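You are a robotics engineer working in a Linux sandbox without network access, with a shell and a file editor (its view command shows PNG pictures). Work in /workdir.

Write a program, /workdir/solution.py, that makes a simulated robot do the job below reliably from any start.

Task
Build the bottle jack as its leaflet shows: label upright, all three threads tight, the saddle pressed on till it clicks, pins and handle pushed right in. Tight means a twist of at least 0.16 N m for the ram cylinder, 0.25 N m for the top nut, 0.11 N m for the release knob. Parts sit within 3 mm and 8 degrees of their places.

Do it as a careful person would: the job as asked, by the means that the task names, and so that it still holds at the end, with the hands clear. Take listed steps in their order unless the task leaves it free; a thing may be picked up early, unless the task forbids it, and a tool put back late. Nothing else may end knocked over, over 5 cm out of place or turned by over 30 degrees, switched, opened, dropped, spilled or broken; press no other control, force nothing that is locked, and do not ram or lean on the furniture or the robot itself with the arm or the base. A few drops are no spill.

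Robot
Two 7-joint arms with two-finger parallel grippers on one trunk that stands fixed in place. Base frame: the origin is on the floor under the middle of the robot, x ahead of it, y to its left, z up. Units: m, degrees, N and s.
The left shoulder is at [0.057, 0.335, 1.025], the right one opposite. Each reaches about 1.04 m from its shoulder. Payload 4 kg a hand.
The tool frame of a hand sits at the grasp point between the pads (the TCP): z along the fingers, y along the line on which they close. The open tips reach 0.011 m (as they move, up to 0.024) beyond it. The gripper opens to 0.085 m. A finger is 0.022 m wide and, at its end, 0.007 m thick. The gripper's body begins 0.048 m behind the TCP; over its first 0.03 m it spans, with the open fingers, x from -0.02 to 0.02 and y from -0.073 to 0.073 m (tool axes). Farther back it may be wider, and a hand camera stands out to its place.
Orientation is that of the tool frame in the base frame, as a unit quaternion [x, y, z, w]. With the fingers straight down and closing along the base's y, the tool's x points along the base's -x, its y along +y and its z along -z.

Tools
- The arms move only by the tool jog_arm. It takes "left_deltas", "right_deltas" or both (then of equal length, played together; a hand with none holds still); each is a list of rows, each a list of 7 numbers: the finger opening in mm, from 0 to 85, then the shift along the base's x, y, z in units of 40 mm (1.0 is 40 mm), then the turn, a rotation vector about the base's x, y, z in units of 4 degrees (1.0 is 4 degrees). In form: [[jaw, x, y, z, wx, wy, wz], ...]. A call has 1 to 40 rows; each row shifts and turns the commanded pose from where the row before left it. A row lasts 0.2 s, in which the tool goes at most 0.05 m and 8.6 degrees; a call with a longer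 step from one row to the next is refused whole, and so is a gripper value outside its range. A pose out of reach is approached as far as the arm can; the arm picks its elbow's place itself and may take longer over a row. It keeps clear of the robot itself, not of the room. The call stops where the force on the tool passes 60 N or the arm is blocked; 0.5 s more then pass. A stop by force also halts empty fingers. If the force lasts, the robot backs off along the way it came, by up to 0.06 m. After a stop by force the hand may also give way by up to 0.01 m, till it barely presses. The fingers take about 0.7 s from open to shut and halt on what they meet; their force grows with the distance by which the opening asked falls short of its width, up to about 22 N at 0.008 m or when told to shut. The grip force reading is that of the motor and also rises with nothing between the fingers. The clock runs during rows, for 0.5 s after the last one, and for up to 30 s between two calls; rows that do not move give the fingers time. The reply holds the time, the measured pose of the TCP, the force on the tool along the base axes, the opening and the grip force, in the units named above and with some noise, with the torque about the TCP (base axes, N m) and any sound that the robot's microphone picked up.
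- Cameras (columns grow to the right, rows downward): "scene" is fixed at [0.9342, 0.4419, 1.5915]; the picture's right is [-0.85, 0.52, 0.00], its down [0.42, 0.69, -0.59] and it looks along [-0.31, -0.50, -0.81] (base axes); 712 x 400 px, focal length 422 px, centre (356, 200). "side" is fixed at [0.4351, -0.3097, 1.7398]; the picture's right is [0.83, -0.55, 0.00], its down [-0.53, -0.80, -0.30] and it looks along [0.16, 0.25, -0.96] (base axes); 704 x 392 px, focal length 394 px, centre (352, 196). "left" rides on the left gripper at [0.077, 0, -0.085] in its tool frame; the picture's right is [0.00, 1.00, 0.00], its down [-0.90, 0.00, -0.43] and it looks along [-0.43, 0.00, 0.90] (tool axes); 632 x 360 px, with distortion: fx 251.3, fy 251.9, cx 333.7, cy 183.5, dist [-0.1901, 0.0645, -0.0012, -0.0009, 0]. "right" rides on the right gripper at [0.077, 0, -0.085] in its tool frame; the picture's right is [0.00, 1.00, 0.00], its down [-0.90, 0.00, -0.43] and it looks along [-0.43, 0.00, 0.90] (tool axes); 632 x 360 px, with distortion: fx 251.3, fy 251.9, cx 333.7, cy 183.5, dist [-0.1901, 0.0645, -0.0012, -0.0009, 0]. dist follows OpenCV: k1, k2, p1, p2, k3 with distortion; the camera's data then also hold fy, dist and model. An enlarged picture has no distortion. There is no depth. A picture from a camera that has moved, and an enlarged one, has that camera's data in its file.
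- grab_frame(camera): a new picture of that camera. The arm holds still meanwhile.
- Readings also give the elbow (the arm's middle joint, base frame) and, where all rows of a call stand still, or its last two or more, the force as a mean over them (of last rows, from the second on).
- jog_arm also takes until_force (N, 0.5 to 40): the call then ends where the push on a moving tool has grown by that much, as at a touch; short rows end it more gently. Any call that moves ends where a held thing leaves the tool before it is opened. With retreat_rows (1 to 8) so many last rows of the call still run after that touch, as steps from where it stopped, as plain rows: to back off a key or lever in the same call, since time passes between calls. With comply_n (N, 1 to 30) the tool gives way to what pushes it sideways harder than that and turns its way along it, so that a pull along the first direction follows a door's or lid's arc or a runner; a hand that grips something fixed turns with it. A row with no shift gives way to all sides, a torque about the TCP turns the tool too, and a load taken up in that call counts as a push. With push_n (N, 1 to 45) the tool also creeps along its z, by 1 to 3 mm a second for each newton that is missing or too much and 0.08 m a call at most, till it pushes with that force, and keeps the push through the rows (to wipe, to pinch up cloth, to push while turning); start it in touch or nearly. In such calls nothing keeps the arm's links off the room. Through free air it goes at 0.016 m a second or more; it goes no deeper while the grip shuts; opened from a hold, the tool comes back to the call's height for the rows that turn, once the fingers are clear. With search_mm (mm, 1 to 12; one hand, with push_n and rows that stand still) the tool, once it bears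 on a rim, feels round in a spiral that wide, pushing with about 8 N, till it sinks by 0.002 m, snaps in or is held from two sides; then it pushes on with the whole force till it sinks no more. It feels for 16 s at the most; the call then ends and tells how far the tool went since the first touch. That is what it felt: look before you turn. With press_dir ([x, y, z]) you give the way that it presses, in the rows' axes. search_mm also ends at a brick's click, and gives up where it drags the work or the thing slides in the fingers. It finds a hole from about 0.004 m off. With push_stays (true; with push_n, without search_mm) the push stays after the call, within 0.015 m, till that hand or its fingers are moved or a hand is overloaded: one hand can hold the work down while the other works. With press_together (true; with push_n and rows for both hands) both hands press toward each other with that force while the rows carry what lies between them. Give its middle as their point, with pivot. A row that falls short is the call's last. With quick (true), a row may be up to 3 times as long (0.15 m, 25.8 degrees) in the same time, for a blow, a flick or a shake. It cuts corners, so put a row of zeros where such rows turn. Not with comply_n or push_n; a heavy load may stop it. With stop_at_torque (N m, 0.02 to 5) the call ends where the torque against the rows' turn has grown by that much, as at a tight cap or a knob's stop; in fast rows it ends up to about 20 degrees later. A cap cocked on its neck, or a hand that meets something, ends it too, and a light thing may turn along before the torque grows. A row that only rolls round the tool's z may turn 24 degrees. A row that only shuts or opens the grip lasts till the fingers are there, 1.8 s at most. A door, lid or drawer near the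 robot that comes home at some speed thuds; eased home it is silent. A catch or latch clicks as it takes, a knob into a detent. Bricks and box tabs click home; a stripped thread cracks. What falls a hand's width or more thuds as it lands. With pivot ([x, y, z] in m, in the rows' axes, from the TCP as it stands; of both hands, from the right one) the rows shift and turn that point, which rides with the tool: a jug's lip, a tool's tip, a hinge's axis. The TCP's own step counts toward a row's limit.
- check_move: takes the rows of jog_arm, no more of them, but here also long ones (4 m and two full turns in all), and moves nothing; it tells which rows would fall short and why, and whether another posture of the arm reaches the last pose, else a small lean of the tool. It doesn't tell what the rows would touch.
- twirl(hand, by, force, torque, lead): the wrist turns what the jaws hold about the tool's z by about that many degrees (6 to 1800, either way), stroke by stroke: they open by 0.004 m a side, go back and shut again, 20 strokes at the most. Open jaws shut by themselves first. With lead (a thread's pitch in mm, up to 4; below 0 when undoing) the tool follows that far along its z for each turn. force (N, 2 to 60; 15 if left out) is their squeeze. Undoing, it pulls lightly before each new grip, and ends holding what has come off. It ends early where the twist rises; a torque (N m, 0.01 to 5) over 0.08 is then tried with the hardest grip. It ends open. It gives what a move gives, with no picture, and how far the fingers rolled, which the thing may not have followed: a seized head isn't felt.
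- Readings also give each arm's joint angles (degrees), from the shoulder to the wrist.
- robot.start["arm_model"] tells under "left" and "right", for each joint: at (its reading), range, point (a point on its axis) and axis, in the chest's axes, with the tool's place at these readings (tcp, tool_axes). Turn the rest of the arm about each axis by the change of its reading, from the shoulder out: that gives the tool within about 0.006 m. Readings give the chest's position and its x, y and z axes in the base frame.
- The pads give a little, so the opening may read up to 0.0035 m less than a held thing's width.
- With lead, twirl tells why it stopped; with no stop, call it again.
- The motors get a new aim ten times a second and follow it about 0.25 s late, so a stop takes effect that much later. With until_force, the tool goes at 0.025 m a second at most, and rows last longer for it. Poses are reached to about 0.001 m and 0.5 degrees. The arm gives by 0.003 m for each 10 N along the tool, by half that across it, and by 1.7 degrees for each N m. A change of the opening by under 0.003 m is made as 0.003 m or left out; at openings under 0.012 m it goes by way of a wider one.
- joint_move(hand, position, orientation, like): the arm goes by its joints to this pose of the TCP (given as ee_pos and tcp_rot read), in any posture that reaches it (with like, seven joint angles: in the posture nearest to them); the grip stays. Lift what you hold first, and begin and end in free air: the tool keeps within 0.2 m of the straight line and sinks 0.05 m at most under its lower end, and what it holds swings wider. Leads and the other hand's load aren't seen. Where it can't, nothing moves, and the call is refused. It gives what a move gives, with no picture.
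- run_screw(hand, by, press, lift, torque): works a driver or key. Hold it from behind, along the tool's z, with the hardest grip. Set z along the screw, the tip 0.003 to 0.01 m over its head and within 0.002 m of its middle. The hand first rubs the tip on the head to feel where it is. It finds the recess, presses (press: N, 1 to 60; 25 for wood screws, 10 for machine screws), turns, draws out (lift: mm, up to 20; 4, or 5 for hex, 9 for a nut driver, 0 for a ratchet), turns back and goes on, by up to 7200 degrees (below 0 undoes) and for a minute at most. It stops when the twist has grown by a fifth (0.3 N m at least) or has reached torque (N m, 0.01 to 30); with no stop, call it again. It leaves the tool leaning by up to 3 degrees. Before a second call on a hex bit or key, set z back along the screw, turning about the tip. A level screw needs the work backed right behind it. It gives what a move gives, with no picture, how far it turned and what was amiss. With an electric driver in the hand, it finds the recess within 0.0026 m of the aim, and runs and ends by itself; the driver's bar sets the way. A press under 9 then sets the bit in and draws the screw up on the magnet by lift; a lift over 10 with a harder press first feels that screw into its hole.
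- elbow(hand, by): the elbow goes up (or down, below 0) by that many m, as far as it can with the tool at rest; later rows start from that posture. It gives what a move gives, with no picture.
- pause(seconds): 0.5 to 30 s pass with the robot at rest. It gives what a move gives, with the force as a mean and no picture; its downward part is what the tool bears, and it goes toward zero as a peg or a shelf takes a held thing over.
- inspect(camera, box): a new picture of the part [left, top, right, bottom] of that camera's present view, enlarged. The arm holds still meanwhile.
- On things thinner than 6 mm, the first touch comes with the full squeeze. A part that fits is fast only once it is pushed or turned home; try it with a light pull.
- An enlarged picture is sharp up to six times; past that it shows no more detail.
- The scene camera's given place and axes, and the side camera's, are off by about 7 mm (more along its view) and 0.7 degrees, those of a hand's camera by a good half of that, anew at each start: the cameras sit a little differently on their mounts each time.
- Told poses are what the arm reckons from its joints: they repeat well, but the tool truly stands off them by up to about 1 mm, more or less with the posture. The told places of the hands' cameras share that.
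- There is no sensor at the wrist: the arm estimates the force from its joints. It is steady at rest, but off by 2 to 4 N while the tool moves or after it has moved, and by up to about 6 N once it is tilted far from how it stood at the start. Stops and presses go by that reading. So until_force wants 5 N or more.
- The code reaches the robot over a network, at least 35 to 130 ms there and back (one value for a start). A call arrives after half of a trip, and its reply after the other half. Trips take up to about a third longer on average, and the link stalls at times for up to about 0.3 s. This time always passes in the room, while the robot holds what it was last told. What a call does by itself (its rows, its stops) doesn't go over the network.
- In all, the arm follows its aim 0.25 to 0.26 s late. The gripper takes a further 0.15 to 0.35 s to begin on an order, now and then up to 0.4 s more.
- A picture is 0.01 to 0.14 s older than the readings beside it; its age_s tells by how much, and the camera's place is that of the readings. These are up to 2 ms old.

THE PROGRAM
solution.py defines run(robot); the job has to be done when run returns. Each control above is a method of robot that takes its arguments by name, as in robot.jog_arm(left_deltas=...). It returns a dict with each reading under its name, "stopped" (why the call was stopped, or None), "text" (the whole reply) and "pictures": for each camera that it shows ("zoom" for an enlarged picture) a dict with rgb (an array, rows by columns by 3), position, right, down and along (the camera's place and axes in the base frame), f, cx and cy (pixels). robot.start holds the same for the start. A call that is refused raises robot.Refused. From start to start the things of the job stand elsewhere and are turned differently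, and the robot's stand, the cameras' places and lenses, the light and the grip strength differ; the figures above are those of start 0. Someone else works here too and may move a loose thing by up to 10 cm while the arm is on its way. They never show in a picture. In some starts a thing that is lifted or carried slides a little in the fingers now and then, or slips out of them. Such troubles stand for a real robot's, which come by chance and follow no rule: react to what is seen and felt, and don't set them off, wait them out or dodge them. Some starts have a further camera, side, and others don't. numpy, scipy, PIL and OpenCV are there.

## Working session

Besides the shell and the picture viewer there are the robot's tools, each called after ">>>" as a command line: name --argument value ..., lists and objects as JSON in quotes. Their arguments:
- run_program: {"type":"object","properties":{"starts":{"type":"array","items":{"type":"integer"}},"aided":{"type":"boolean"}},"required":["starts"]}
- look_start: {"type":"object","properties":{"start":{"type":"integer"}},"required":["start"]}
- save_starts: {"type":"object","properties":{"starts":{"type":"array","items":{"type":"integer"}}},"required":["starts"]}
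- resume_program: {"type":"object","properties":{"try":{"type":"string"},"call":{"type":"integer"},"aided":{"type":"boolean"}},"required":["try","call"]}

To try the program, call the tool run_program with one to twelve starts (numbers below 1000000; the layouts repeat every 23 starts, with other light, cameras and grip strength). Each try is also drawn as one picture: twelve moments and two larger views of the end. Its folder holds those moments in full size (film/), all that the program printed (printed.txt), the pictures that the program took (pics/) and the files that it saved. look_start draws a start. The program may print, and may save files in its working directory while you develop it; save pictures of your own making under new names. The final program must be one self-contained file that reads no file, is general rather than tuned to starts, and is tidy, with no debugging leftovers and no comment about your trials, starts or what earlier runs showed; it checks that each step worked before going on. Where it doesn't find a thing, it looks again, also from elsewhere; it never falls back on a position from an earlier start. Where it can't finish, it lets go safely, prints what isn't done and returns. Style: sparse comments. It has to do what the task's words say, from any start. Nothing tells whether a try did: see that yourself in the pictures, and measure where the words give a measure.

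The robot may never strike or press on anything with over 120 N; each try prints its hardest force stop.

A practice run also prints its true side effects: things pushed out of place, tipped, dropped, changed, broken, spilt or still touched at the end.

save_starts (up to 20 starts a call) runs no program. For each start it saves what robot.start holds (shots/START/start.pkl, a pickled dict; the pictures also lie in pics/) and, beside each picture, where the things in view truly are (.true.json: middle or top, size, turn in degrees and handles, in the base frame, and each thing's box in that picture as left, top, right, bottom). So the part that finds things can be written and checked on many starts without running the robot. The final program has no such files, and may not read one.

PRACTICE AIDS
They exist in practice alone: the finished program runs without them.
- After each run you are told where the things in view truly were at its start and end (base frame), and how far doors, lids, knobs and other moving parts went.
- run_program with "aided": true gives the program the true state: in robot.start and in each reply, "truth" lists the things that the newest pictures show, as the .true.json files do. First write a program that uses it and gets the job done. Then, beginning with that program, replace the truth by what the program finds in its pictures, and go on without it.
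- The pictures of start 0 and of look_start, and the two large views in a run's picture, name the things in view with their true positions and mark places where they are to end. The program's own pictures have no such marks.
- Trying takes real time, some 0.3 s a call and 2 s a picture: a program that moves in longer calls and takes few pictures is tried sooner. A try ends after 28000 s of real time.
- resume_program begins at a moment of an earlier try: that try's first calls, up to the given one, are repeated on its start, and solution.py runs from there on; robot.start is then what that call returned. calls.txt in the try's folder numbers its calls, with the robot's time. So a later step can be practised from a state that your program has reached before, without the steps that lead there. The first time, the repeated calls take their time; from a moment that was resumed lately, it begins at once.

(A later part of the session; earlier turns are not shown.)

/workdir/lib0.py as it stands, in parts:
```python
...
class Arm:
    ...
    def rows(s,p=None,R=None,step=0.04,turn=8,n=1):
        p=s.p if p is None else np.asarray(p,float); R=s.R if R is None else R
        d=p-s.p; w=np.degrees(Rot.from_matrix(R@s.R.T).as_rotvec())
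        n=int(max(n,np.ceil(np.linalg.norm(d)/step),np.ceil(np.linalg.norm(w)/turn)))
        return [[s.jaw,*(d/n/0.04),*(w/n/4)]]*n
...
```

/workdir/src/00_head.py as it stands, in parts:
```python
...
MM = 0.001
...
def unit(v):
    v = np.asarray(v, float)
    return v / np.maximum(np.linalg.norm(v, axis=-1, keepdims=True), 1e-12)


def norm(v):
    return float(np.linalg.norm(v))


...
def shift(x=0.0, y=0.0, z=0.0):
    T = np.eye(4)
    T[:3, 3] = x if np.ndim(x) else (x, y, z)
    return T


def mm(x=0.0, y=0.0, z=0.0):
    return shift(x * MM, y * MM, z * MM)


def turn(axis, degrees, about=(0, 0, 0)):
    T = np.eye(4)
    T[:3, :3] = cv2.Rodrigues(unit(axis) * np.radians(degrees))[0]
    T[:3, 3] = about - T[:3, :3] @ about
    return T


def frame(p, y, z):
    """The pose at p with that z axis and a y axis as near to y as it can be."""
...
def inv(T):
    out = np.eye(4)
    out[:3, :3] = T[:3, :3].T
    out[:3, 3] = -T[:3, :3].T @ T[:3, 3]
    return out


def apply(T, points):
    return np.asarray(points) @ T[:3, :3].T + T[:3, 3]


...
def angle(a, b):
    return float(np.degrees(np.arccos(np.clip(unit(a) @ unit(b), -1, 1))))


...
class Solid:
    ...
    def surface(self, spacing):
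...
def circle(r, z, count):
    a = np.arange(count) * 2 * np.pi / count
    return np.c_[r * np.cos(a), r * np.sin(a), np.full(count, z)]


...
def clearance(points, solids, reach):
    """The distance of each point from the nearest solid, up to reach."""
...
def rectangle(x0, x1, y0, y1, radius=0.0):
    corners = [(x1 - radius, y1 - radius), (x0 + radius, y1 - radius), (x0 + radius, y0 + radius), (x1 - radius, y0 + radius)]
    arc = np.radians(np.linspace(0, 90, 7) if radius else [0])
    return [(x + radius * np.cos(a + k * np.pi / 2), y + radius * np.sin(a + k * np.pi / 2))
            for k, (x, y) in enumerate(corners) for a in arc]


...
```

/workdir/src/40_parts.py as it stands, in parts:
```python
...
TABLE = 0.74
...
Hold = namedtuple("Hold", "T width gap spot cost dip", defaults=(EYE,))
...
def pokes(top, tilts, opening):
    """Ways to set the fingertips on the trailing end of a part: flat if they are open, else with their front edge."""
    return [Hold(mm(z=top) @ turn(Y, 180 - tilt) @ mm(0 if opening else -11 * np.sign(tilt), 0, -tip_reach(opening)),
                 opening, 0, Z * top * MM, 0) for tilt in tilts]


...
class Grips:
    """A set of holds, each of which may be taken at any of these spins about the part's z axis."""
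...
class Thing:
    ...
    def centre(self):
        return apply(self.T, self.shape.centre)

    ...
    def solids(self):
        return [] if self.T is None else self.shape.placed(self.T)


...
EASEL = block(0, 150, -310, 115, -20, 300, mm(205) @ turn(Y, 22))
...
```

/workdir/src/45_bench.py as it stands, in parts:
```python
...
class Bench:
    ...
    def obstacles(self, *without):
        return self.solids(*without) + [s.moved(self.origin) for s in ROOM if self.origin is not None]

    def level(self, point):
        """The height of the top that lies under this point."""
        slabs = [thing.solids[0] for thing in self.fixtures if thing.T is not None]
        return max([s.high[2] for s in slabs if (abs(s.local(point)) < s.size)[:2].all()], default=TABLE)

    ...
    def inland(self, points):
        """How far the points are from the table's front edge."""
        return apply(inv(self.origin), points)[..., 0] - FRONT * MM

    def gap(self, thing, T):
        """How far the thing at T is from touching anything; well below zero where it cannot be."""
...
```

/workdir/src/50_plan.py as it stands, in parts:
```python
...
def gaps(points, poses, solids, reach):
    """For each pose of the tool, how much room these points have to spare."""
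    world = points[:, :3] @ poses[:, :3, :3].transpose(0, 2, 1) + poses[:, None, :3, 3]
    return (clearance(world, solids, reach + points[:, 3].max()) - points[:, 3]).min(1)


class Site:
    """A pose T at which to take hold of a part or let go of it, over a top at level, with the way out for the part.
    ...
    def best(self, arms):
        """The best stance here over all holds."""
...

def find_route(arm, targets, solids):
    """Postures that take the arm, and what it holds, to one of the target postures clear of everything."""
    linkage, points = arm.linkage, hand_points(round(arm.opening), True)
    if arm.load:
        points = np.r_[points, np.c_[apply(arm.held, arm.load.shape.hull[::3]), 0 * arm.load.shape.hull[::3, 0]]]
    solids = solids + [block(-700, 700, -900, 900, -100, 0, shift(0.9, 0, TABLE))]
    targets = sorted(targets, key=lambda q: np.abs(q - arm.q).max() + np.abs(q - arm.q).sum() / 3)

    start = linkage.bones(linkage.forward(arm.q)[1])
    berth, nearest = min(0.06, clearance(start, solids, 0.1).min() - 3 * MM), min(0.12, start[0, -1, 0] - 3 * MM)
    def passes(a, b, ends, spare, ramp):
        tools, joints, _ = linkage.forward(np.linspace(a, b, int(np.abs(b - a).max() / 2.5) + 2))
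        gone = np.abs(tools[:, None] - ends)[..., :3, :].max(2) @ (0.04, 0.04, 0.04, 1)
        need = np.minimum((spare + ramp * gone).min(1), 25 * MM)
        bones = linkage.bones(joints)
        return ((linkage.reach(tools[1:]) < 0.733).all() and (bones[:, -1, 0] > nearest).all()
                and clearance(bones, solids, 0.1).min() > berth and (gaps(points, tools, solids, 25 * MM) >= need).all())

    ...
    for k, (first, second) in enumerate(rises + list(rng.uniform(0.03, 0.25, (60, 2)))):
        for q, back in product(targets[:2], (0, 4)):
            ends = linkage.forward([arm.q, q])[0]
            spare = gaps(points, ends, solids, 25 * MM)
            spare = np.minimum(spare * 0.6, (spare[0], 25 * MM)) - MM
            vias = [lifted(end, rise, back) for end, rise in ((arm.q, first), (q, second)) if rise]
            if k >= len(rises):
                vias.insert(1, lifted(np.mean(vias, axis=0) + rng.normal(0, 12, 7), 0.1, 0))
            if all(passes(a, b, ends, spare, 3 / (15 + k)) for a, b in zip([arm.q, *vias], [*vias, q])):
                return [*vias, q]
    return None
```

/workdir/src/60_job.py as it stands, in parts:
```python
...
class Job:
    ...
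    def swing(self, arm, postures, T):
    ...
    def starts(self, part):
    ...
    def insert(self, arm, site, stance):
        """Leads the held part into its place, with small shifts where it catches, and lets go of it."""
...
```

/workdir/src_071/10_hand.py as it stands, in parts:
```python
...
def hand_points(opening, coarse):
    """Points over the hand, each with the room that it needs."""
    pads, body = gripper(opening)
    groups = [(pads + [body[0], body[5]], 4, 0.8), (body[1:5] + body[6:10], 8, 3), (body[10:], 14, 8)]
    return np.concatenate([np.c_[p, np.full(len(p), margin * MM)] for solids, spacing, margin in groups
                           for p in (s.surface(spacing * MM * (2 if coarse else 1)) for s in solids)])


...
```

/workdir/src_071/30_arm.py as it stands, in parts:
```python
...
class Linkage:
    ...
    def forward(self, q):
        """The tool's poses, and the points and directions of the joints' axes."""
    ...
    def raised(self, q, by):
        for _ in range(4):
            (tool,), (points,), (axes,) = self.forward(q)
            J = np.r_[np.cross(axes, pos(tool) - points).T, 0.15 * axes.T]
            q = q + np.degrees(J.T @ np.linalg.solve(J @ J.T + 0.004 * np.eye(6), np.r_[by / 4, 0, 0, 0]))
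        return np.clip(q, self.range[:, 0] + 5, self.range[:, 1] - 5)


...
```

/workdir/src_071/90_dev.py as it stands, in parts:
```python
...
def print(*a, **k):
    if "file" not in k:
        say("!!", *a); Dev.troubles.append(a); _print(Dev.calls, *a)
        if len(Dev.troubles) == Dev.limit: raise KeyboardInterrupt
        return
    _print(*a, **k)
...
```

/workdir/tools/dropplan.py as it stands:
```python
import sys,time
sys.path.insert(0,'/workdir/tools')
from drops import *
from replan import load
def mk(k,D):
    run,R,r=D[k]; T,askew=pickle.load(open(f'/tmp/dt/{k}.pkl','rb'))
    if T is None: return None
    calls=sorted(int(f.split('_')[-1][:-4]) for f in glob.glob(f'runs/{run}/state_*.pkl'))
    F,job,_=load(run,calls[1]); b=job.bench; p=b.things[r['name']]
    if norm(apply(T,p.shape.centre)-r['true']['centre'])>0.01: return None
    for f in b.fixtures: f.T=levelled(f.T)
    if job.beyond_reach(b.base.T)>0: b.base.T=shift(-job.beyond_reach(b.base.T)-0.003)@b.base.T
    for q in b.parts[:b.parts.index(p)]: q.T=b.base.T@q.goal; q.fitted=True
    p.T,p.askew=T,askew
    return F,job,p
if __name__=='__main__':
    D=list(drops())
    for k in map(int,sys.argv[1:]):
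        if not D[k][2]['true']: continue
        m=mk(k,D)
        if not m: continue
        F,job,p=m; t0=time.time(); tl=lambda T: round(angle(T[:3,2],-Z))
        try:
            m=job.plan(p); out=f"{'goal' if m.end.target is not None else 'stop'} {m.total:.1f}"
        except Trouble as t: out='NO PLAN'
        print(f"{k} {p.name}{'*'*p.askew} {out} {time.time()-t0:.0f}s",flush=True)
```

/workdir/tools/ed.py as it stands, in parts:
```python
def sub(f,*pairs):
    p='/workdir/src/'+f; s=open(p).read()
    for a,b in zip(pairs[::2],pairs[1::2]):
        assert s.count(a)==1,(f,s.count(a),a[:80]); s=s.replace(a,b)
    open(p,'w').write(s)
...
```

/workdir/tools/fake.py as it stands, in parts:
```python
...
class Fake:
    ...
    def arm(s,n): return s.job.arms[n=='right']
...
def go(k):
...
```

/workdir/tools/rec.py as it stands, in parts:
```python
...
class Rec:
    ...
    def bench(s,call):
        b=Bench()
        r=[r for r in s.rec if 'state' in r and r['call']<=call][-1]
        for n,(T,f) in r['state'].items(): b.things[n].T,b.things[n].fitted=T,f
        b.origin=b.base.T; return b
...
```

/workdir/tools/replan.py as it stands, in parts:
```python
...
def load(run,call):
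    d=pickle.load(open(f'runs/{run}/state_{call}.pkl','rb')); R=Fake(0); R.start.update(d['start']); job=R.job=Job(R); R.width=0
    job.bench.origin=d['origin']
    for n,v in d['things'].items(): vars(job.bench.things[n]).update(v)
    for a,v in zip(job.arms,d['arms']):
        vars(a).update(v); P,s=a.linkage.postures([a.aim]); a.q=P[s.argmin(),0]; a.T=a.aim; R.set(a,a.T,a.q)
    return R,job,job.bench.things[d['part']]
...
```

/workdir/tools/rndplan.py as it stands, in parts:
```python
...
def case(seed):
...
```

View /tmp/m.png

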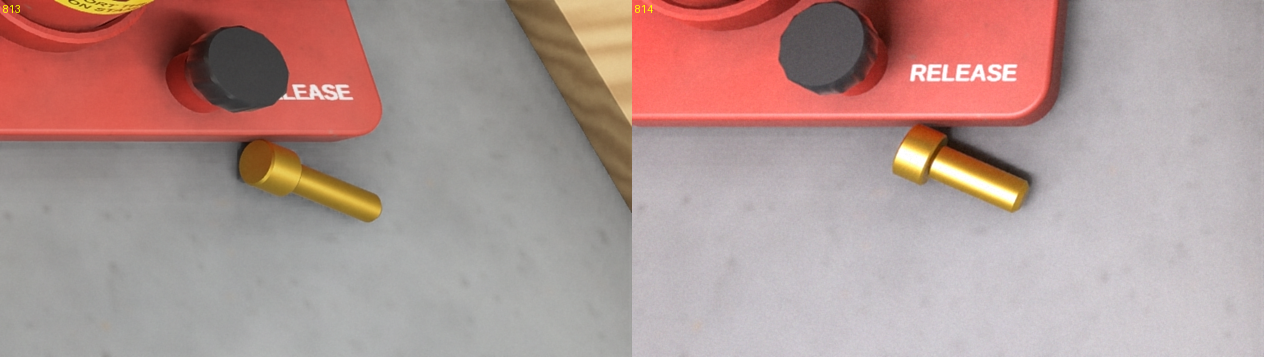

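```bash
cd /workdir && for d in runs/069_* runs/070_* runs/071_*; do n=$(grep -c "no longer" $d/printed.txt); t=$(grep -v "^done" $d/printed.txt | grep -c .); [ $t -gt 0 ] && echo "$d: $(grep -v '^done' $d/printed.txt | cut -c1-70 | uniq -c | tr -s ' ' | tr '\n' ';')"; done; cat tools/drops.py | head -30
```

```text
runs/069_start47:  1 241 ram cylinder: the ram cylinder is not where it was seen;
runs/069_start50:  1 469 plunger: the plunger is no longer in the fingers;
runs/069_start53:  1 587 plunger pin: the plunger pin is no longer in the fingers;
runs/069_start54:  1 412 top nut: the fingers did not close on the top nut; 1 641 post pin: the post pin is no longer in the fingers;
runs/069_start56:  1 100 release knob: the release knob is not where it was seen; 1 547 top nut: the top nut is not where it was seen; 1 597 top nut: the top nut is not where it was seen; 1 750 Stopped because the top nut is nowhere to be seen. Not done: top n;
runs/069_start57:  1 524 plunger: the plunger is no longer in the fingers; 1 589 plunger: the plunger is no longer in the fingers; 1 765 handle: the handle is no longer in the fingers;
runs/070_start63:  1 217 ram cylinder: the ram cylinder is not where it was seen;
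runs/070_start66:  1 501 wiper ring: the wiper ring is not on the jack;
runs/071_start104:  1 oil tank: the oil tank is no longer in the fingers; 1 Stopped because the oil tank is nowhere to be seen. Not done: oil tank;
runs/071_start105:  1 ram cylinder: the ram cylinder is not where it was seen; 2 lever: the lever does not go in; 1 lever: the lever is no longer in the fingers;
runs/071_start107:  1 ram cylinder: the base is not where it was seen; 1 handle: the handle does not go right in;
runs/071_start109:  1 lever: the lever is no longer in the fingers; 1 post pin: the post pin is no longer in the fingers; 7 post pin: there is no way to take the post pin to its place; 1 Stopped because the post pin could not be fitted. Not done: post pin, ;
runs/071_start110:  1 handle: the handle is no longer in the fingers;
import sys
sys.path.insert(0,'/workdir/tools')
from rec import *
RUNS=['066_start1','066_start4','066_start8','066_start11','066_start15','066_start18']
def Rx(run):
    R=Rec.__new__(Rec); R.dir='/workdir/runs/'+run
    R.rec=pickle.load(open(R.dir+'/rec.pkl','rb'))
    fs=sorted(glob.glob(R.dir+'/pics/*_zoom.png'),key=lambda f:int(os.path.basename(f).split('_')[0]))
    R.shots=[r for r in R.rec if r['kind']=='shot']
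    for r,f in zip(R.shots[::-1],fs[::-1]): r['file']=f
    R.by={r['call']:r for r in R.shots}
    return R
def drops(runs=RUNS):
    for run in runs:
        R=Rx(run)
        for r in R.rec:
            if r['kind']=='drop': yield run,R,r
if __name__=='__main__':
    b=Bench()
    for k,(run,R,r) in enumerate(drops()):
        p=b.things[r['name']]; c=apply(r['lost'],p.shape.centre); t=r['true']
        print(k,run[9:],r['call'],r['name'],np.round(c*1000).astype(int), t and (np.round(np.array(t['centre'])*1000).astype(int).tolist(),t['tilt'],round(norm((c-t['centre'])[:2])*1000)))
```

```bash
cd /workdir && cat > tools/touchplan.py <<'E'
import sys,time
sys.path.insert(0,'/workdir/tools')
from rndplan import *
def touching(seed):
    m=case(seed)
    if not m: return None
    F,job,p=m; b=job.bench; rng=np.random.default_rng(seed+999); T0=p.T; lev=b.level(p.centre)
    for _ in range(20):
        way=unit(np.r_[rng.normal(0,1,2),0]); T=T0
        for k in range(80):
            N=shift(way*1.5*MM)@T; c=apply(N,p.shape.centre)
            if abs(b.level(c)-lev)>0.003 or b.inland(c)<0.02: break
            if b.gap(p,mm(z=.6)@N)<0.2*MM: p.T=T; return m
            T=N
    return None
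if __name__=='__main__':
    for seed in range(*map(int,sys.argv[1:])):
        m=touching(seed)
        if not m: continue
        F,job,p=m; t0=time.time(); b=job.bench
        s=min((s.best(job.arms) for s in job.starts(p)),key=lambda s:s.cost)
        print(f"{seed} {p.name} {'NO PICK' if s.cost==np.inf else round(float(s.cost),1)} {np.round(p.centre*1000).astype(int)} t{angle(p.T[:3,2],Z):.0f} {time.time()-t0:.0f}s",flush=True)
E
export OMP_NUM_THREADS=1 OPENBLAS_NUM_THREADS=1; (timeout 560 python3 tools/touchplan.py 0 195 > /tmp/r1 2>&1 & timeout 560 python3 tools/touchplan.py 195 390 > /tmp/r2 2>&1; wait); cat /tmp/r1 /tmp/r2 | grep -c . ; grep -h "NO PICK" /tmp/r1 /tmp/r2 | sort -k2,3 | awk '{printf "%s | ", $0} END {print ""}'
```

```text
379
376 handle NO PICK [554 -81 749] t89 0s | 100 lever NO PICK [ 529 -172  753] t0 1s | 321 lever NO PICK [ 465 -138  751] t90 0s | 35 lever NO PICK [525 -98 751] t90 1s | 211 oil tank NO PICK [ 669 -213  790] t180 0s | 276 oil tank NO PICK [628 444 790] t180 0s | 229 plunger NO PICK [ 659 -243  749] t87 0s | 320 plunger NO PICK [ 597 -204  749] t87 0s | 8 plunger NO PICK [ 590 -257  749] t87 0s | 102 plunger pin NO PICK [ 596 -290  765] t84 0s | 24 plunger pin NO PICK [ 623 -131  747] t84 0s | 245 plunger pin NO PICK [ 655 -202  747] t84 0s | 388 plunger pin NO PICK [ 610 -132  747] t84 0s | 179 post pin NO PICK [ 607 -187  747] t84 0s | 205 post pin NO PICK [ 608 -248  747] t84 0s | 270 post pin NO PICK [577 -99 747] t84 1s | 119 ram cylinder NO PICK [552 444 756] t90 1s | 286 release knob NO PICK [699   2 750] t62 0s | 325 release knob NO PICK [ 650 -159  750] t62 0s | 39 release knob NO PICK [ 704 -362  768] t62 0s | 124 saddle NO PICK [712 -67 750] t180 2s | 33 saddle NO PICK [716 -81 751] t40 2s | 59 saddle NO PICK [ 656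 -111  758] t90 2s | 343 top nut NO PICK [617 443 768] t90 1s | 
```

```bash
cd /workdir && export OMP_NUM_THREADS=1 OPENBLAS_NUM_THREADS=1; python3 tools/drops.py | cut -c1-100; grep -h CHAOS runs/067_*/log.txt | wc -l; for d in runs/067_*; do echo $d $(tail -n 3 $d/printed.txt | cut -c1-90); done
```

```text
0 1 117 wiper ring [493 189 800] ([500, 182, 767], 28, 9)
1 1 169 plunger pin [ 515 -355  860] ([504, -311, 765], 128, 45)
2 1 221 post pin [ 535 -238  805] ([508, -233, 760], 90, 27)
3 1 280 top nut [554 287 916] ([552, 280, 753], 0, 7)
4 1 326 saddle [ 687 -270  815] ([689, -268, 758], 0, 3)
5 1 385 handle [ 596 -395  909] ([591, -386, 780], 15, 10)
6 1 440 plunger [ 629 -276  814] ([629, -276, 786], 0, 0)
7 1 499 release knob [ 630 -165  859] ([677, -161, 749], 60, 47)
8 1 551 O-ring [494  81 798] ([500, 75, 767], 15, 8)
9 1 598 lever [ 416 -134  781] ([412, -149, 753], 0, 16)
10 1 656 ram [621  45 909] ([622, 38, 814], 0, 7)
11 1 721 oil tank [ 689 -120  848] ([759, -77, 767], 90, 82)
12 4 119 release knob [ 662 -128  842] ([665, -73, 752], 90, 55)
13 4 174 plunger [ 646 -254  814] ([646, -255, 786], 0, 1)
14 4 224 top nut [400  38 801] ([428, 37, 753], 0, 28)
15 4 276 post pin [ 551 -156  814] ([487, -138, 747], 165, 66)
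16 4 327 plunger pin [ 519 -304  804] ([507, -302, 774], 37, 12)
17 4 385 saddle [ 705 -251  791] ([703, -241, 768], 0, 10)
18 4 433 wiper ring [387 -38 799] ([430, -48, 742], 180, 44)
19 4 489 lever [ 586 -255  815] ([586, -248, 771], 0, 7)
20 4 542 O-ring [503 102 801] ([522, 89, 752], 23, 23)
21 4 601 handle [ 557 -278  836] ([559, -264, 788], 13, 14)
22 4 648 ram [571 207 872] ([581, 189, 832], 0, 20)
23 4 700 oil tank [649  28 879] ([716, 97, 768], 90, 96)
24 8 125 plunger pin [ 481 -243  843] ([385, -238, 747], 150, 96)
25 8 183 release knob [637 -65 850] ([563, -72, 752], 90, 74)
26 8 238 plunger [ 600 -177  814] ([600, -177, 786], 0, 1)
27 8 289 wiper ring [ 573 -201  982] ([574, -196, 760], 180, 5)
28 8 341 post pin [ 497 -158  806] ([477, -139, 747], 30, 28)
29 8 392 saddle [619 -93 849] ([620, -85, 751], 39, 8)
30 8 441 top nut [585 109 875] ([586, 107, 761], 18, 3)
31 8 496 lever [407 -51 781] ([405, -36, 753], 0, 15)
32 8 544 handle [ 585 -280  848] ([589, -271, 779], 28, 10)
33 8 599 O-ring [464 189 800] ([470, 186, 769], 10, 7)
34 8 646 oil tank [685   8 835] ([659, 92, 778], 77, 88)
35 8 697 ram cylinder [647 379 808] ([648, 378, 756], 90, 2)
36 8 746 ram [575 276 849] ([575, 276, 820], 0, 0)
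37 11 120 post pin [ 504 -299  804] ([514, -284, 765], 13, 18)
38 11 171 plunger pin [ 496 -369  843] ([473, -371, 771], 16, 24)
39 11 230 saddle [ 682 -187  839] ([681, -207, 751], 39, 20)
40 11 289 handle [ 580 -340  864] ([605, -317, 768], 167, 34)
41 11 339 O-ring [462  47 831] ([444, 54, 757], 34, 20)
42 11 392 release knob [ 439 -184  782] ([469, -159, 752], 90, 39)
43 11 448 plunger [ 610 -294  873] ([619, -279, 798], 0, 17)
44 11 504 wiper ring [518 137 800] ([519, 134, 766], 24, 3)
45 11 558 top nut [552 -39 819] ([554, -24, 753], 0, 15)
46 11 613 lever [ 553 -333  799] ([554, -331, 771], 0, 2)
47 11 668 oil tank [685 158 854] ([688, 143, 808], 0, 15)
48 11 717 ram cylinder [690 -50 862] ([806, -25, 756], 90, 119)
49 11 773 ram [604 136 854] ([623, 116, 832], 0, 27)
50 15 112 post pin [ 472 -291  806] ([475, -244, 747], 109, 47)
51 15 160 O-ring [434 104 800] ([434, 104, 769], 0, 1)
52 15 217 lever [ 413 -139  837] ([443, -134, 753], 0, 31)
53 15 269 wiper ring [478 190 870] ([473, 179, 767], 28, 11)
54 15 322 release knob [ 600 -173  895] ([535, -257, 753], 180, 106)
55 15 373 plunger pin [ 473 -343  803] ([473, -336, 765], 16, 7)
56 15 427 saddle [ 618 -197  868] ([778, -254, 750], 180, 170)
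57 15 481 top nut [ 697 -131  833] ([707, -115, 753], 0, 19)
58 15 537 plunger [ 569 -296  844] None
59 15 593 handle [ 544 -428  846] None
60 15 646 ram [530 159 960] None
61 15 693 ram cylinder [ 498 -163  853] None
62 15 746 oil tank [633 125 836] None
63 18 126 wiper ring [647 135 958] ([592, 83, 760], 180, 76)
64 18 184 lever [ 714 -116  827] ([801, -99, 751], 90, 89)
65 18 229 release knob [ 791 -334  782] ([761, -314, 753], 180, 36)
66 18 286 top nut [658  53 800] ([657, 48, 771], 0, 5)
67 18 334 handle [ 604 -392  846] ([540, -500, 750], 13, 126)
68 18 386 plunger pin [ 556 -250  809] ([545, -242, 765], 8, 13)
69 18 444 O-ring [565  41 858] ([564, 41, 770], 2, 1)
70 18 496 post pin [ 563 -198  807] ([512, -174, 747], 119, 57)
71 18 553 plunger [ 663 -245  814] ([649, -246, 798], 0, 14)
72 18 604 oil tank [605 205 984] ([1068, 352, 767], 90, 485)
73 18 651 ram [666  52 892] ([605, 143, 770], 90, 110)
29
runs/067_start25 985 wiper ring: the left arm stopped (left hand): the held thing left the tool; the comman 1100 Stopped because the wiper ring is nowhere to be seen. Not done: wiper ring, saddle, p done 6 calls 1114 clock 1968 real 2049
runs/067_start28 763 ram: the ram is not where it was seen 964 Stopped because the ram is nowhere to be seen. Not done: ram, top nut, wiper ring, sad done 4 calls 978 clock 1632 real 1614
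runs/067_start29 311 ram cylinder: chaos 442 Stopped because the ram cylinder is nowhere to be seen. Not done: ram cylinder, oil ta done 2 calls 456 clock 784 real 766
runs/067_start30 525 ram: there is no clear way for the left arm 525 Stopped because the ram could not be fitted. Not done: ram, top nut, wiper ring, saddl done 4 calls 533 clock 1028 real 938
runs/067_start35 589 oil tank: there is no way to take the oil tank to its place 589 Stopped because the oil tank could not be fitted. Not done: oil tank, ram, top nut, wi done 3 calls 603 clock 1046 real 966
runs/067_start39 1845 saddle: the saddle does not go in 1845 Stopped because the saddle could not be fitted. Not done: saddle, plunger, lever, pos done 7 calls 1866 clock 2966 real 2881
runs/067_start40 1958 wiper ring: the left hand met something on its way in 1958 Stopped because the wiper ring could not be fitted. Not done: wiper ring, saddle, plu done 6 calls 1965 clock 3631 real 2985
runs/067_start42 1917 wiper ring: the wiper ring did not get to its place 1917 Stopped because the wiper ring could not be fitted. Not done: wiper ring, saddle, plu done 6 calls 1924 clock 3093 real 2675
runs/067_start44 929 plunger: chaos 988 lever: chaos done 13 calls 1177 clock 2226 real 2076
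runs/067_start45 756 plunger pin: chaos 853 handle: chaos done 13 calls 942 clock 1853 real 1746
```

```bash
cd /workdir && cat > tools/heights.py <<'E'
import sys,time
sys.path.insert(0,'/workdir/tools')
import fake
from fake import *
import dev
G=Job.swing.__globals__
fr=G['find_route']; rows=[]
def spy(arm,targets,solids,*a):
    t=time.time(); r=fr(arm,targets,solids,*a)
    if arm.load and r:
        path=[arm.q,*r]; qs=np.concatenate([np.linspace(p,q,int(np.abs(p-q).max()/2)+2) for p,q in zip(path,path[1:])])
        Ts=arm.linkage.forward(qs)[0]@arm.held; P=np.array([apply(T,arm.load.shape.hull[::5]) for T in Ts]); low=(P[...,2].min(1)-TABLE)*1000
        c=P.mean(1); L=np.linalg.norm(np.diff(c,axis=0),axis=1).sum()
        inl=Job.cur.bench.inland(c).min()
        print(f"  {arm.load.name:13s} vias {len(r)-1} ends {low[0]:.0f}/{low[-1]:.0f} mean {low.mean():.0f} max {low.max():.0f} len {L*1000:.0f} deg {sum(np.abs(p-q).max() for p,q in zip(path,path[1:])):.0f} inland {inl*1000:.0f} ({Job.cur.bench.inland(c[0])*1000:.0f}) {time.time()-t:.1f}s")
        rows.append((low.mean(),low.max()))
    return r
G['find_route']=spy
ini=Job.__init__
def init(s,r): Job.cur=s; ini(s,r)
Job.__init__=init
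for k in map(int,sys.argv[1:]): go(k)
print(np.mean(rows,0))
E
export OMP_NUM_THREADS=1 OPENBLAS_NUM_THREADS=1; cat tools/dev.py | head -12; (timeout 560 python3 tools/heights.py 0 > /tmp/r1 2>&1 & timeout 560 python3 tools/heights.py 8 > /tmp/r2 2>&1; wait); cat /tmp/r1 /tmp/r2 | cut -c1-200
```

```text
import sys,glob,pickle,numpy as np
from PIL import Image,ImageDraw
np.set_printoptions(precision=3, suppress=True, linewidth=200)
for f in sorted(glob.glob('/workdir/'+__import__('os').environ.get('SRC','src')+'/[0-8]*.py')): exec(compile(open(f).read(),f,'exec'))
def overlay(view,items,k=1,crop=None,text=''):
    im=Image.fromarray(view.rgb).resize((view.size[0]*k,view.size[1]*k),Image.BICUBIC); d=ImageDraw.Draw(im)
    for it in items:
        T,e=it[1],it[0]
        if isinstance(e,Shape): e=e.seen(T,view.eye,view.screens+list(it[2] if len(it)>2 else []))
        uv=(view.project(apply(T,e.at))[0]+0.5)*k
        for u,v in uv: d.rectangle([u-1,v-1,u,v],fill=(0,255,0))
    if crop: im=im.crop([c*k for c in crop])
  release knob  vias 1 ends 28/40 mean 82 max 101 len 342 deg 78 inland 197 (425) 0.0s
  O-ring        vias 1 ends 59/55 mean 87 max 117 len 223 deg 25 inland 198 (198) 0.0s
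  ram cylinder  vias 2 ends 28/42 mean 120 max 170 len 614 deg 118 inland 64 (69) 0.3s
  oil tank      vias 2 ends 28/146 mean 191 max 274 len 636 deg 153 inland 187 (269) 0.2s
  ram           vias 1 ends 34/146 mean 128 max 201 len 381 deg 35 inland 227 (297) 0.0s
  top nut       vias 2 ends 46/177 mean 181 max 233 len 385 deg 282 inland 236 (292) 0.3s
  wiper ring    vias 1 ends 59/181 mean 135 max 239 len 375 deg 64 inland 208 (208) 0.1s
  saddle        vias 2 ends 36/177 mean 151 max 233 len 330 deg 87 inland 225 (262) 0.1s
  plunger       vias 1 ends 34/68 mean 77 max 92 len 166 deg 35 inland 205 (205) 0.0s
  lever         vias 2 ends 28/108 mean 129 max 163 len 303 deg 162 inland 116 (149) 0.2s
  post pin      vias 1 ends 58/78 mean 91 max 116 len 264 deg 31 inland 87 (88) 0.0s
  plunger pin   vias 1 ends 58/78 mean 91 max 116 len 277 deg 31 inland 106 (106) 0.0s
  handle        vias 1 ends 56/78 mean 92 max 115 len 211 deg 228 inland 179 (216) 0.1s
0 cpu 11s robot 873s calls 406 drag [-24. -28.] knob r30/30 2.5|O-ri l42/42 3.1|cyli l45/45 2.1|tank l15/15 1.0|ram l30/30 1.2|nut l15/15 1.3|ring l42/42 2.7|sadd r15/15 3.5|plun r0/0 0.5|leve r15/15 
[119.525 166.858]
  release knob  vias 2 ends 28/40 mean 110 max 156 len 334 deg 248 inland 219 (346) 0.3s
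  O-ring        vias 2 ends 59/55 mean 119 max 191 len 1009 deg 205 inland 101 (131) 0.2s
  ram cylinder  vias 2 ends 28/42 mean 177 max 254 len 800 deg 133 inland 253 (314) 0.2s
  oil tank      vias 2 ends 28/146 mean 136 max 202 len 269 deg 265 inland 271 (362) 0.2s
  ram           vias 1 ends 34/146 mean 119 max 201 len 353 deg 177 inland 241 (241) 0.1s
  top nut       vias 2 ends 46/177 mean 159 max 232 len 312 deg 51 inland 224 (225) 0.1s
  wiper ring    vias 1 ends 59/181 mean 151 max 238 len 560 deg 104 inland 156 (156) 0.1s
  saddle        vias 2 ends 28/177 mean 177 max 233 len 348 deg 244 inland 249 (289) 0.2s
  plunger       vias 1 ends 34/68 mean 75 max 92 len 199 deg 20 inland 265 (266) 0.0s
  lever         vias 0 ends 28/108 mean 63 max 108 len 189 deg 37 inland 69 (69) 0.0s
  post pin      vias 1 ends 58/78 mean 86 max 115 len 273 deg 103 inland 134 (141) 0.0s
  plunger pin   vias 1 ends 58/78 mean 89 max 115 len 280 deg 37 inland 142 (143) 0.0s
  handle        vias 1 ends 56/78 mean 82 max 114 len 247 deg 225 inland 190 (238) 0.1s
8 cpu 11s robot 865s calls 393 drag [0. 0.] knob r15/15 1.1|O-ri l42/42 3.1|cyli l45/45 2.1|tank l15/15 0.6|ram l0/0 0.7|nut l0/0 1.0|ring l42/42 2.7|sadd r15/15 1.3|plun r0/0 0.5|leve r0/0 0.6|pin r1
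[118.575 173.13 ]
```

```bash
cd /workdir && cat > tools/topdown.py <<'E'
import sys
sys.path.insert(0,'/workdir/tools')
from touchplan import *
def draw(job,p,text,extra=None,S=1.1,W=300):
    b=job.bench; c=p.centre; im=Image.new('RGB',(W,W),(200,200,200)); d=ImageDraw.Draw(im)
    pts=[(s.surface(3*MM),(120,90,40) if s.high[2]<0.78 else (200,40,40)) for s in b.solids(p)]+[(apply(b.origin,EASEL.surface(8*MM)),(255,255,255))]
    pts=[(P[P[:,2]<0.9],col) for P,col in pts]+[(apply(p.T,p.shape.hull),(0,0,255))]+(extra or [])
    for P,col in pts:
        for x,y,z in P: u,v=W/2-(y-c[1])*1000*S,W/2-(x-c[0])*1000*S; d.rectangle([u-1,v-1,u,v],fill=col)
    d.text((3,3),text,fill=(0,0,0)); return im
def save(ims,nc=6):
    w,h=ims[0].size; W=Image.new('RGB',(w*nc,h*((len(ims)+nc-1)//nc)))
    for j,im in enumerate(ims): W.paste(im,((j%nc)*w,(j//nc)*h))
    W.save('/tmp/m.png')
if __name__=='__main__':
    ims=[]
    for seed in map(int,sys.argv[1:]):
        F,job,p=touching(seed); ims.append(draw(job,p,f"{seed} {p.name} {np.round(p.centre*1000).astype(int)}"))
    save(ims)
E
export OMP_NUM_THREADS=1 OPENBLAS_NUM_THREADS=1; python3 tools/topdown.py 376 100 321 35 211 276 229 320 8 102 24 245 388 179 205 270 119 286 325 39 124 33 59 343
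```

```text
(no output)
```

View /tmp/m.png

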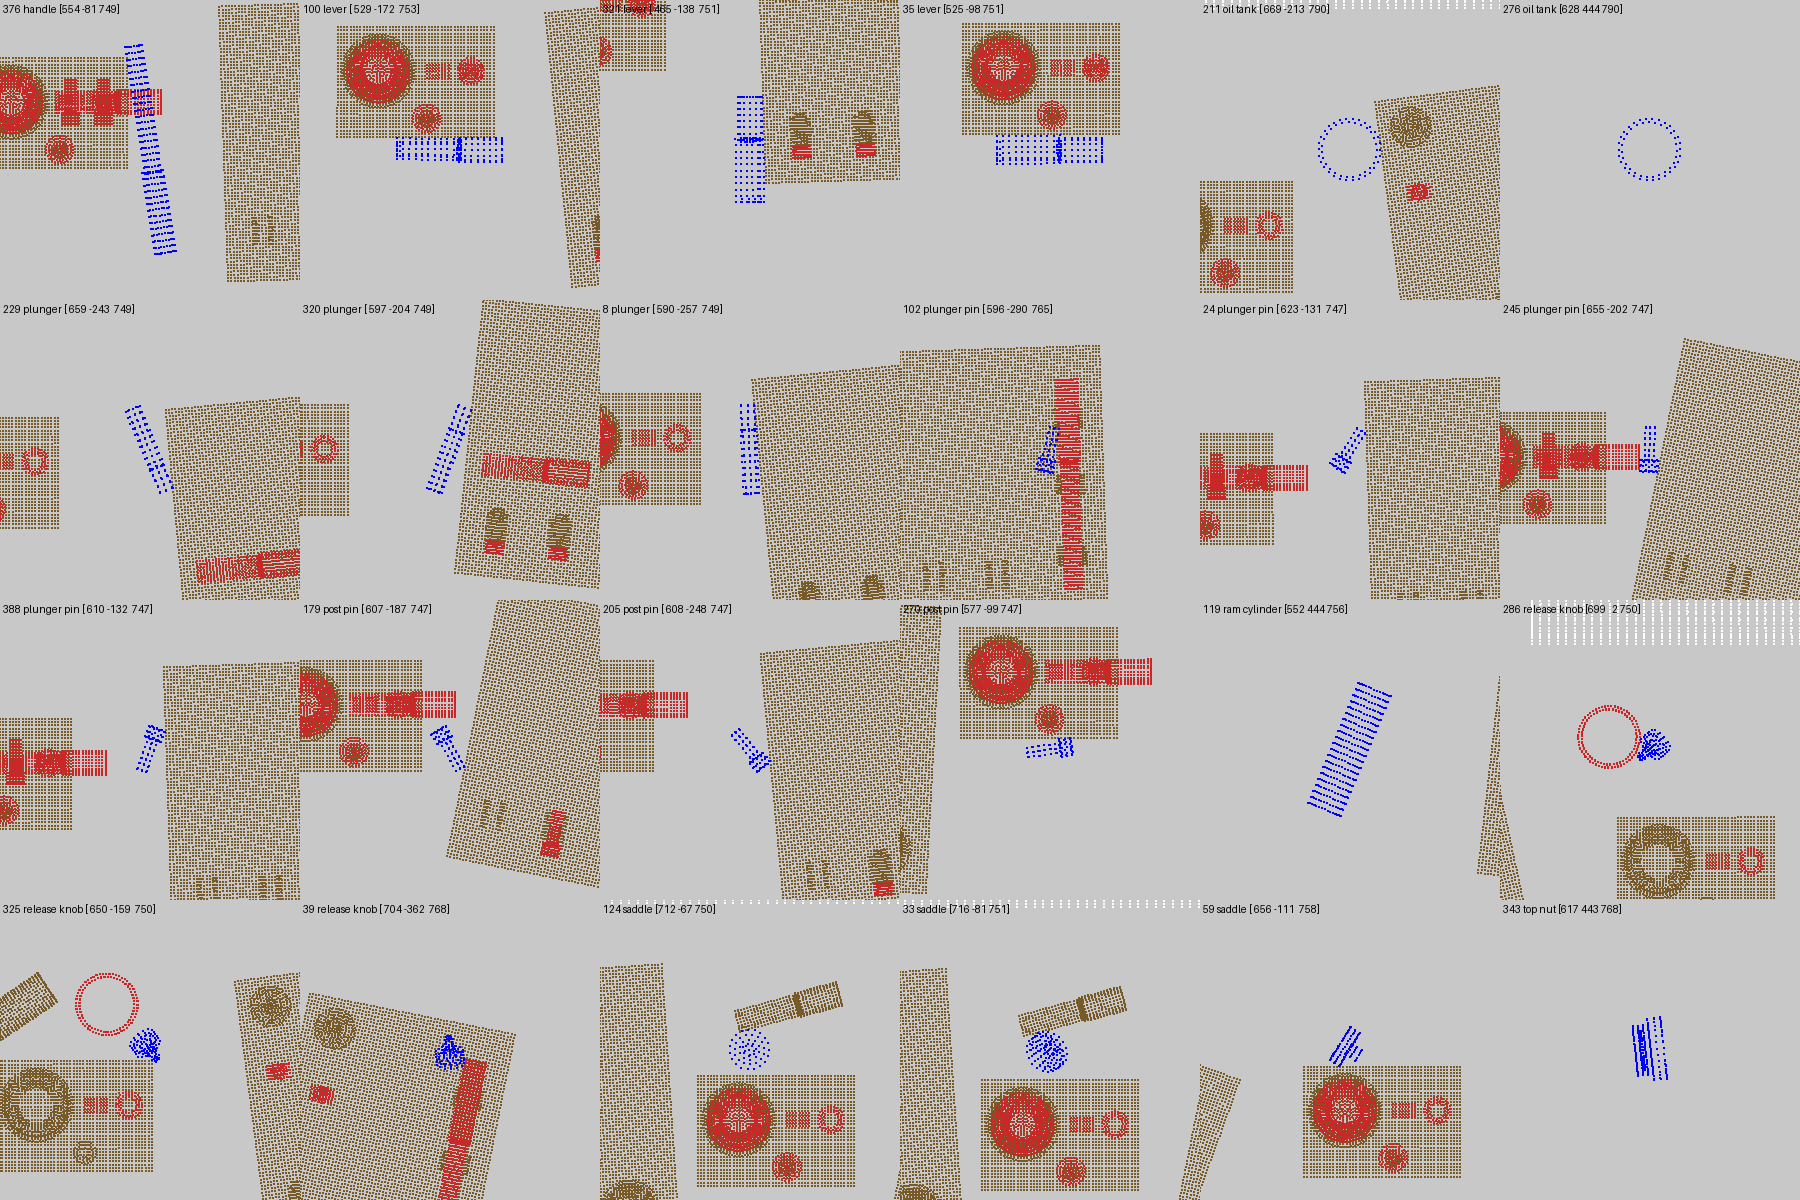

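```bash
cd /workdir && cp -r src src_072a && cat > /tmp/e.py <<'E'
import sys; sys.path.insert(0,'tools')
from ed import *
sub('50_plan.py','''def find_route(arm, targets, solids):
''','''def shoves(part, bench):
    """Yields sites where closed fingertips push the part along its top, those that leave it the most room first."""
    solids, level, hull = bench.obstacles(part), bench.level(part.centre), apply(part.T, part.shape.hull)
    ways = np.linspace(0, circle(70 * MM, 0, 48), 8, axis=1)
    room = clearance(hull + ways[:, :, None], [s for s in solids if s.high[2] > level + 4 * MM], 0.04).min(2)
    free = np.minimum.accumulate(room, 1) > min(room[0, 0], 0) - 2 * MM
    worth = np.where(free & (bench.inland(part.centre + ways) > 0.06), room - np.linalg.norm(ways, axis=2) / 8, -np.inf)[:, 3:]
    for k in np.argsort(-worth.max(1))[:np.isfinite(worth.max(1)).sum()]:
        way = ways[k, 3 + worth[k].argmax()]
        F = frame(np.r_[part.centre[:2], level + 3 * MM], np.cross(Z, way), Z)
        x, y, _ = apply(inv(F), hull).T / MM
        holds = []
        for lane, spin, poke in product((0, 4, -4), range(0, 360, 90), pokes(0, (0, 20, -20, 40, -40), 0)):
            for back in (4, 10, 14, 20, 26):
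                T = F @ mm(x[abs(y - lane) < 12].min() - back, lane) @ turn(Z, spin) @ poke.T
                if gaps(hand_points(0, True), np.array([T @ mm(z=-d) for d in (0, 15, 30)]), part.solids, 2 * MM).min() > MM:
                    holds.append(Hold(inv(part.T) @ T, 0, 0, part.middle, back / 20 + abs(lane) / 8))
                    break
        if holds:
            yield Site(part, part.T, way, level, solids, grips=Grips(holds, (0,)))


def lowered(arm, path, clear, rng):
    """Eases the middle of a path of postures down and aside, so that the load stays low and well over the table."""
    def burden(path):
        qs = np.concatenate([np.linspace(a, b, 6) for a, b in zip(path, path[1:])])
        load = (arm.linkage.forward(qs)[0] @ arm.held @ shift(arm.load.shape.centre))[:, :3, 3]
        steps = np.linalg.norm(np.diff(load, axis=0), axis=1) + np.abs(np.diff(qs, axis=0)).max(1) * 2 * MM
        middles = (load[1:] + load[:-1]) / 2
        return steps @ (middles[:, 2] - TABLE + np.maximum(0.55 - middles[:, 0], 0) / 2)

    path = [path[0], *(q for a, b in zip(path, path[1:]) for q in np.linspace(a, b, int(np.abs(b - a).max() / 45) + 2)[1:])]
    for k in rng.integers(1, len(path) - 1, 150) if len(path) > 2 else ():
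        middle = path[k] + rng.choice((0, 0.3)) * (path[k + rng.choice((-1, 1))] - path[k])
        piece = [path[k - 1], arm.linkage.raised(middle, rng.normal((0, 0, -0.012), 0.02)), path[k + 1]]
        if burden(piece) < burden(path[k - 1:k + 2]) and clear(piece):
            path[k] = piece[1]
    return path


def find_route(arm, targets, solids):
''','''            if all(passes(a, b, ends, spare, 3 / (15 + k)) for a, b in zip([arm.q, *vias], [*vias, q])):
                return [*vias, q]
''','''
            def clear(path):
                return all(passes(a, b, ends, spare, 3 / (15 + k)) for a, b in zip(path, path[1:]))
            if clear([arm.q, *vias, q]):
                return lowered(arm, [arm.q, *vias, q], clear, rng)[1:] if arm.load else [*vias, q]
''')
E
python3 /tmp/e.py; export OMP_NUM_THREADS=1 OPENBLAS_NUM_THREADS=1; (timeout 560 python3 tools/heights.py 0 > /tmp/r1 2>&1 & timeout 560 python3 tools/heights.py 8 > /tmp/r2 2>&1; wait); cat /tmp/r1 /tmp/r2 | cut -c1-200
```

```text
  release knob  vias 2 ends 28/40 mean 45 max 54 len 306 deg 78 inland 191 (425) 0.5s
  O-ring        vias 1 ends 59/55 mean 60 max 63 len 155 deg 18 inland 198 (198) 0.4s
  ram cylinder  vias 3 ends 28/42 mean 44 max 51 len 285 deg 92 inland 69 (69) 0.8s
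  oil tank      vias 4 ends 28/146 mean 77 max 146 len 459 deg 132 inland 198 (269) 0.7s
  ram           vias 1 ends 34/146 mean 102 max 147 len 303 deg 29 inland 244 (297) 0.4s
  top nut       vias 7 ends 46/177 mean 133 max 192 len 379 deg 263 inland 223 (292) 0.6s
  wiper ring    vias 2 ends 59/181 mean 92 max 181 len 303 deg 58 inland 208 (208) 0.4s
  saddle        vias 3 ends 36/177 mean 76 max 177 len 265 deg 76 inland 241 (262) 0.5s
  plunger       vias 1 ends 34/68 mean 49 max 68 len 110 deg 31 inland 205 (205) 0.3s
  lever         vias 5 ends 28/108 mean 89 max 124 len 275 deg 146 inland 112 (149) 0.6s
  post pin      vias 1 ends 58/78 mean 64 max 78 len 204 deg 22 inland 88 (88) 0.3s
  plunger pin   vias 1 ends 58/78 mean 68 max 78 len 217 deg 22 inland 106 (106) 0.3s
  handle        vias 5 ends 56/78 mean 61 max 78 len 163 deg 222 inland 179 (216) 0.4s
0 cpu 15s robot 873s calls 413 drag [-24. -28.] knob r30/30 2.5|O-ri l42/42 3.1|cyli l45/45 2.1|tank l15/15 1.0|ram l30/30 1.2|nut l15/15 1.3|ring l42/42 2.7|sadd r15/15 3.5|plun r0/0 0.5|leve r15/15 
[ 73.831 110.536]
  release knob  vias 7 ends 28/40 mean 82 max 109 len 285 deg 227 inland 210 (346) 0.5s
  O-ring        vias 5 ends 59/55 mean 72 max 131 len 699 deg 176 inland 110 (131) 0.6s
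  ram cylinder  vias 3 ends 28/42 mean 41 max 59 len 447 deg 83 inland 265 (314) 0.6s
  oil tank      vias 7 ends 28/146 mean 93 max 161 len 227 deg 255 inland 286 (362) 0.5s
  ram           vias 4 ends 34/146 mean 95 max 158 len 294 deg 173 inland 241 (241) 0.4s
  top nut       vias 2 ends 46/177 mean 92 max 177 len 268 deg 45 inland 225 (225) 0.4s
  wiper ring    vias 3 ends 59/181 mean 90 max 181 len 412 deg 97 inland 156 (156) 0.5s
  saddle        vias 7 ends 28/177 mean 146 max 183 len 294 deg 224 inland 257 (289) 0.5s
  plunger       vias 1 ends 34/68 mean 55 max 68 len 143 deg 17 inland 265 (266) 0.3s
  lever         vias 0 ends 28/108 mean 63 max 108 len 189 deg 37 inland 69 (69) 0.0s
  post pin      vias 3 ends 58/78 mean 53 max 78 len 241 deg 96 inland 126 (141) 0.3s
  plunger pin   vias 1 ends 58/78 mean 60 max 78 len 241 deg 34 inland 143 (143) 0.3s
  handle        vias 5 ends 56/78 mean 62 max 78 len 165 deg 217 inland 216 (238) 0.4s
8 cpu 15s robot 869s calls 405 drag [0. 0.] knob r15/15 1.1|O-ri l42/42 3.1|cyli l45/45 2.1|tank l15/15 0.6|ram l0/0 0.7|nut l0/0 1.0|ring l42/42 2.7|sadd r15/15 1.3|plun r0/0 0.5|leve r0/0 0.6|pin r1
[ 77.374 120.653]
```

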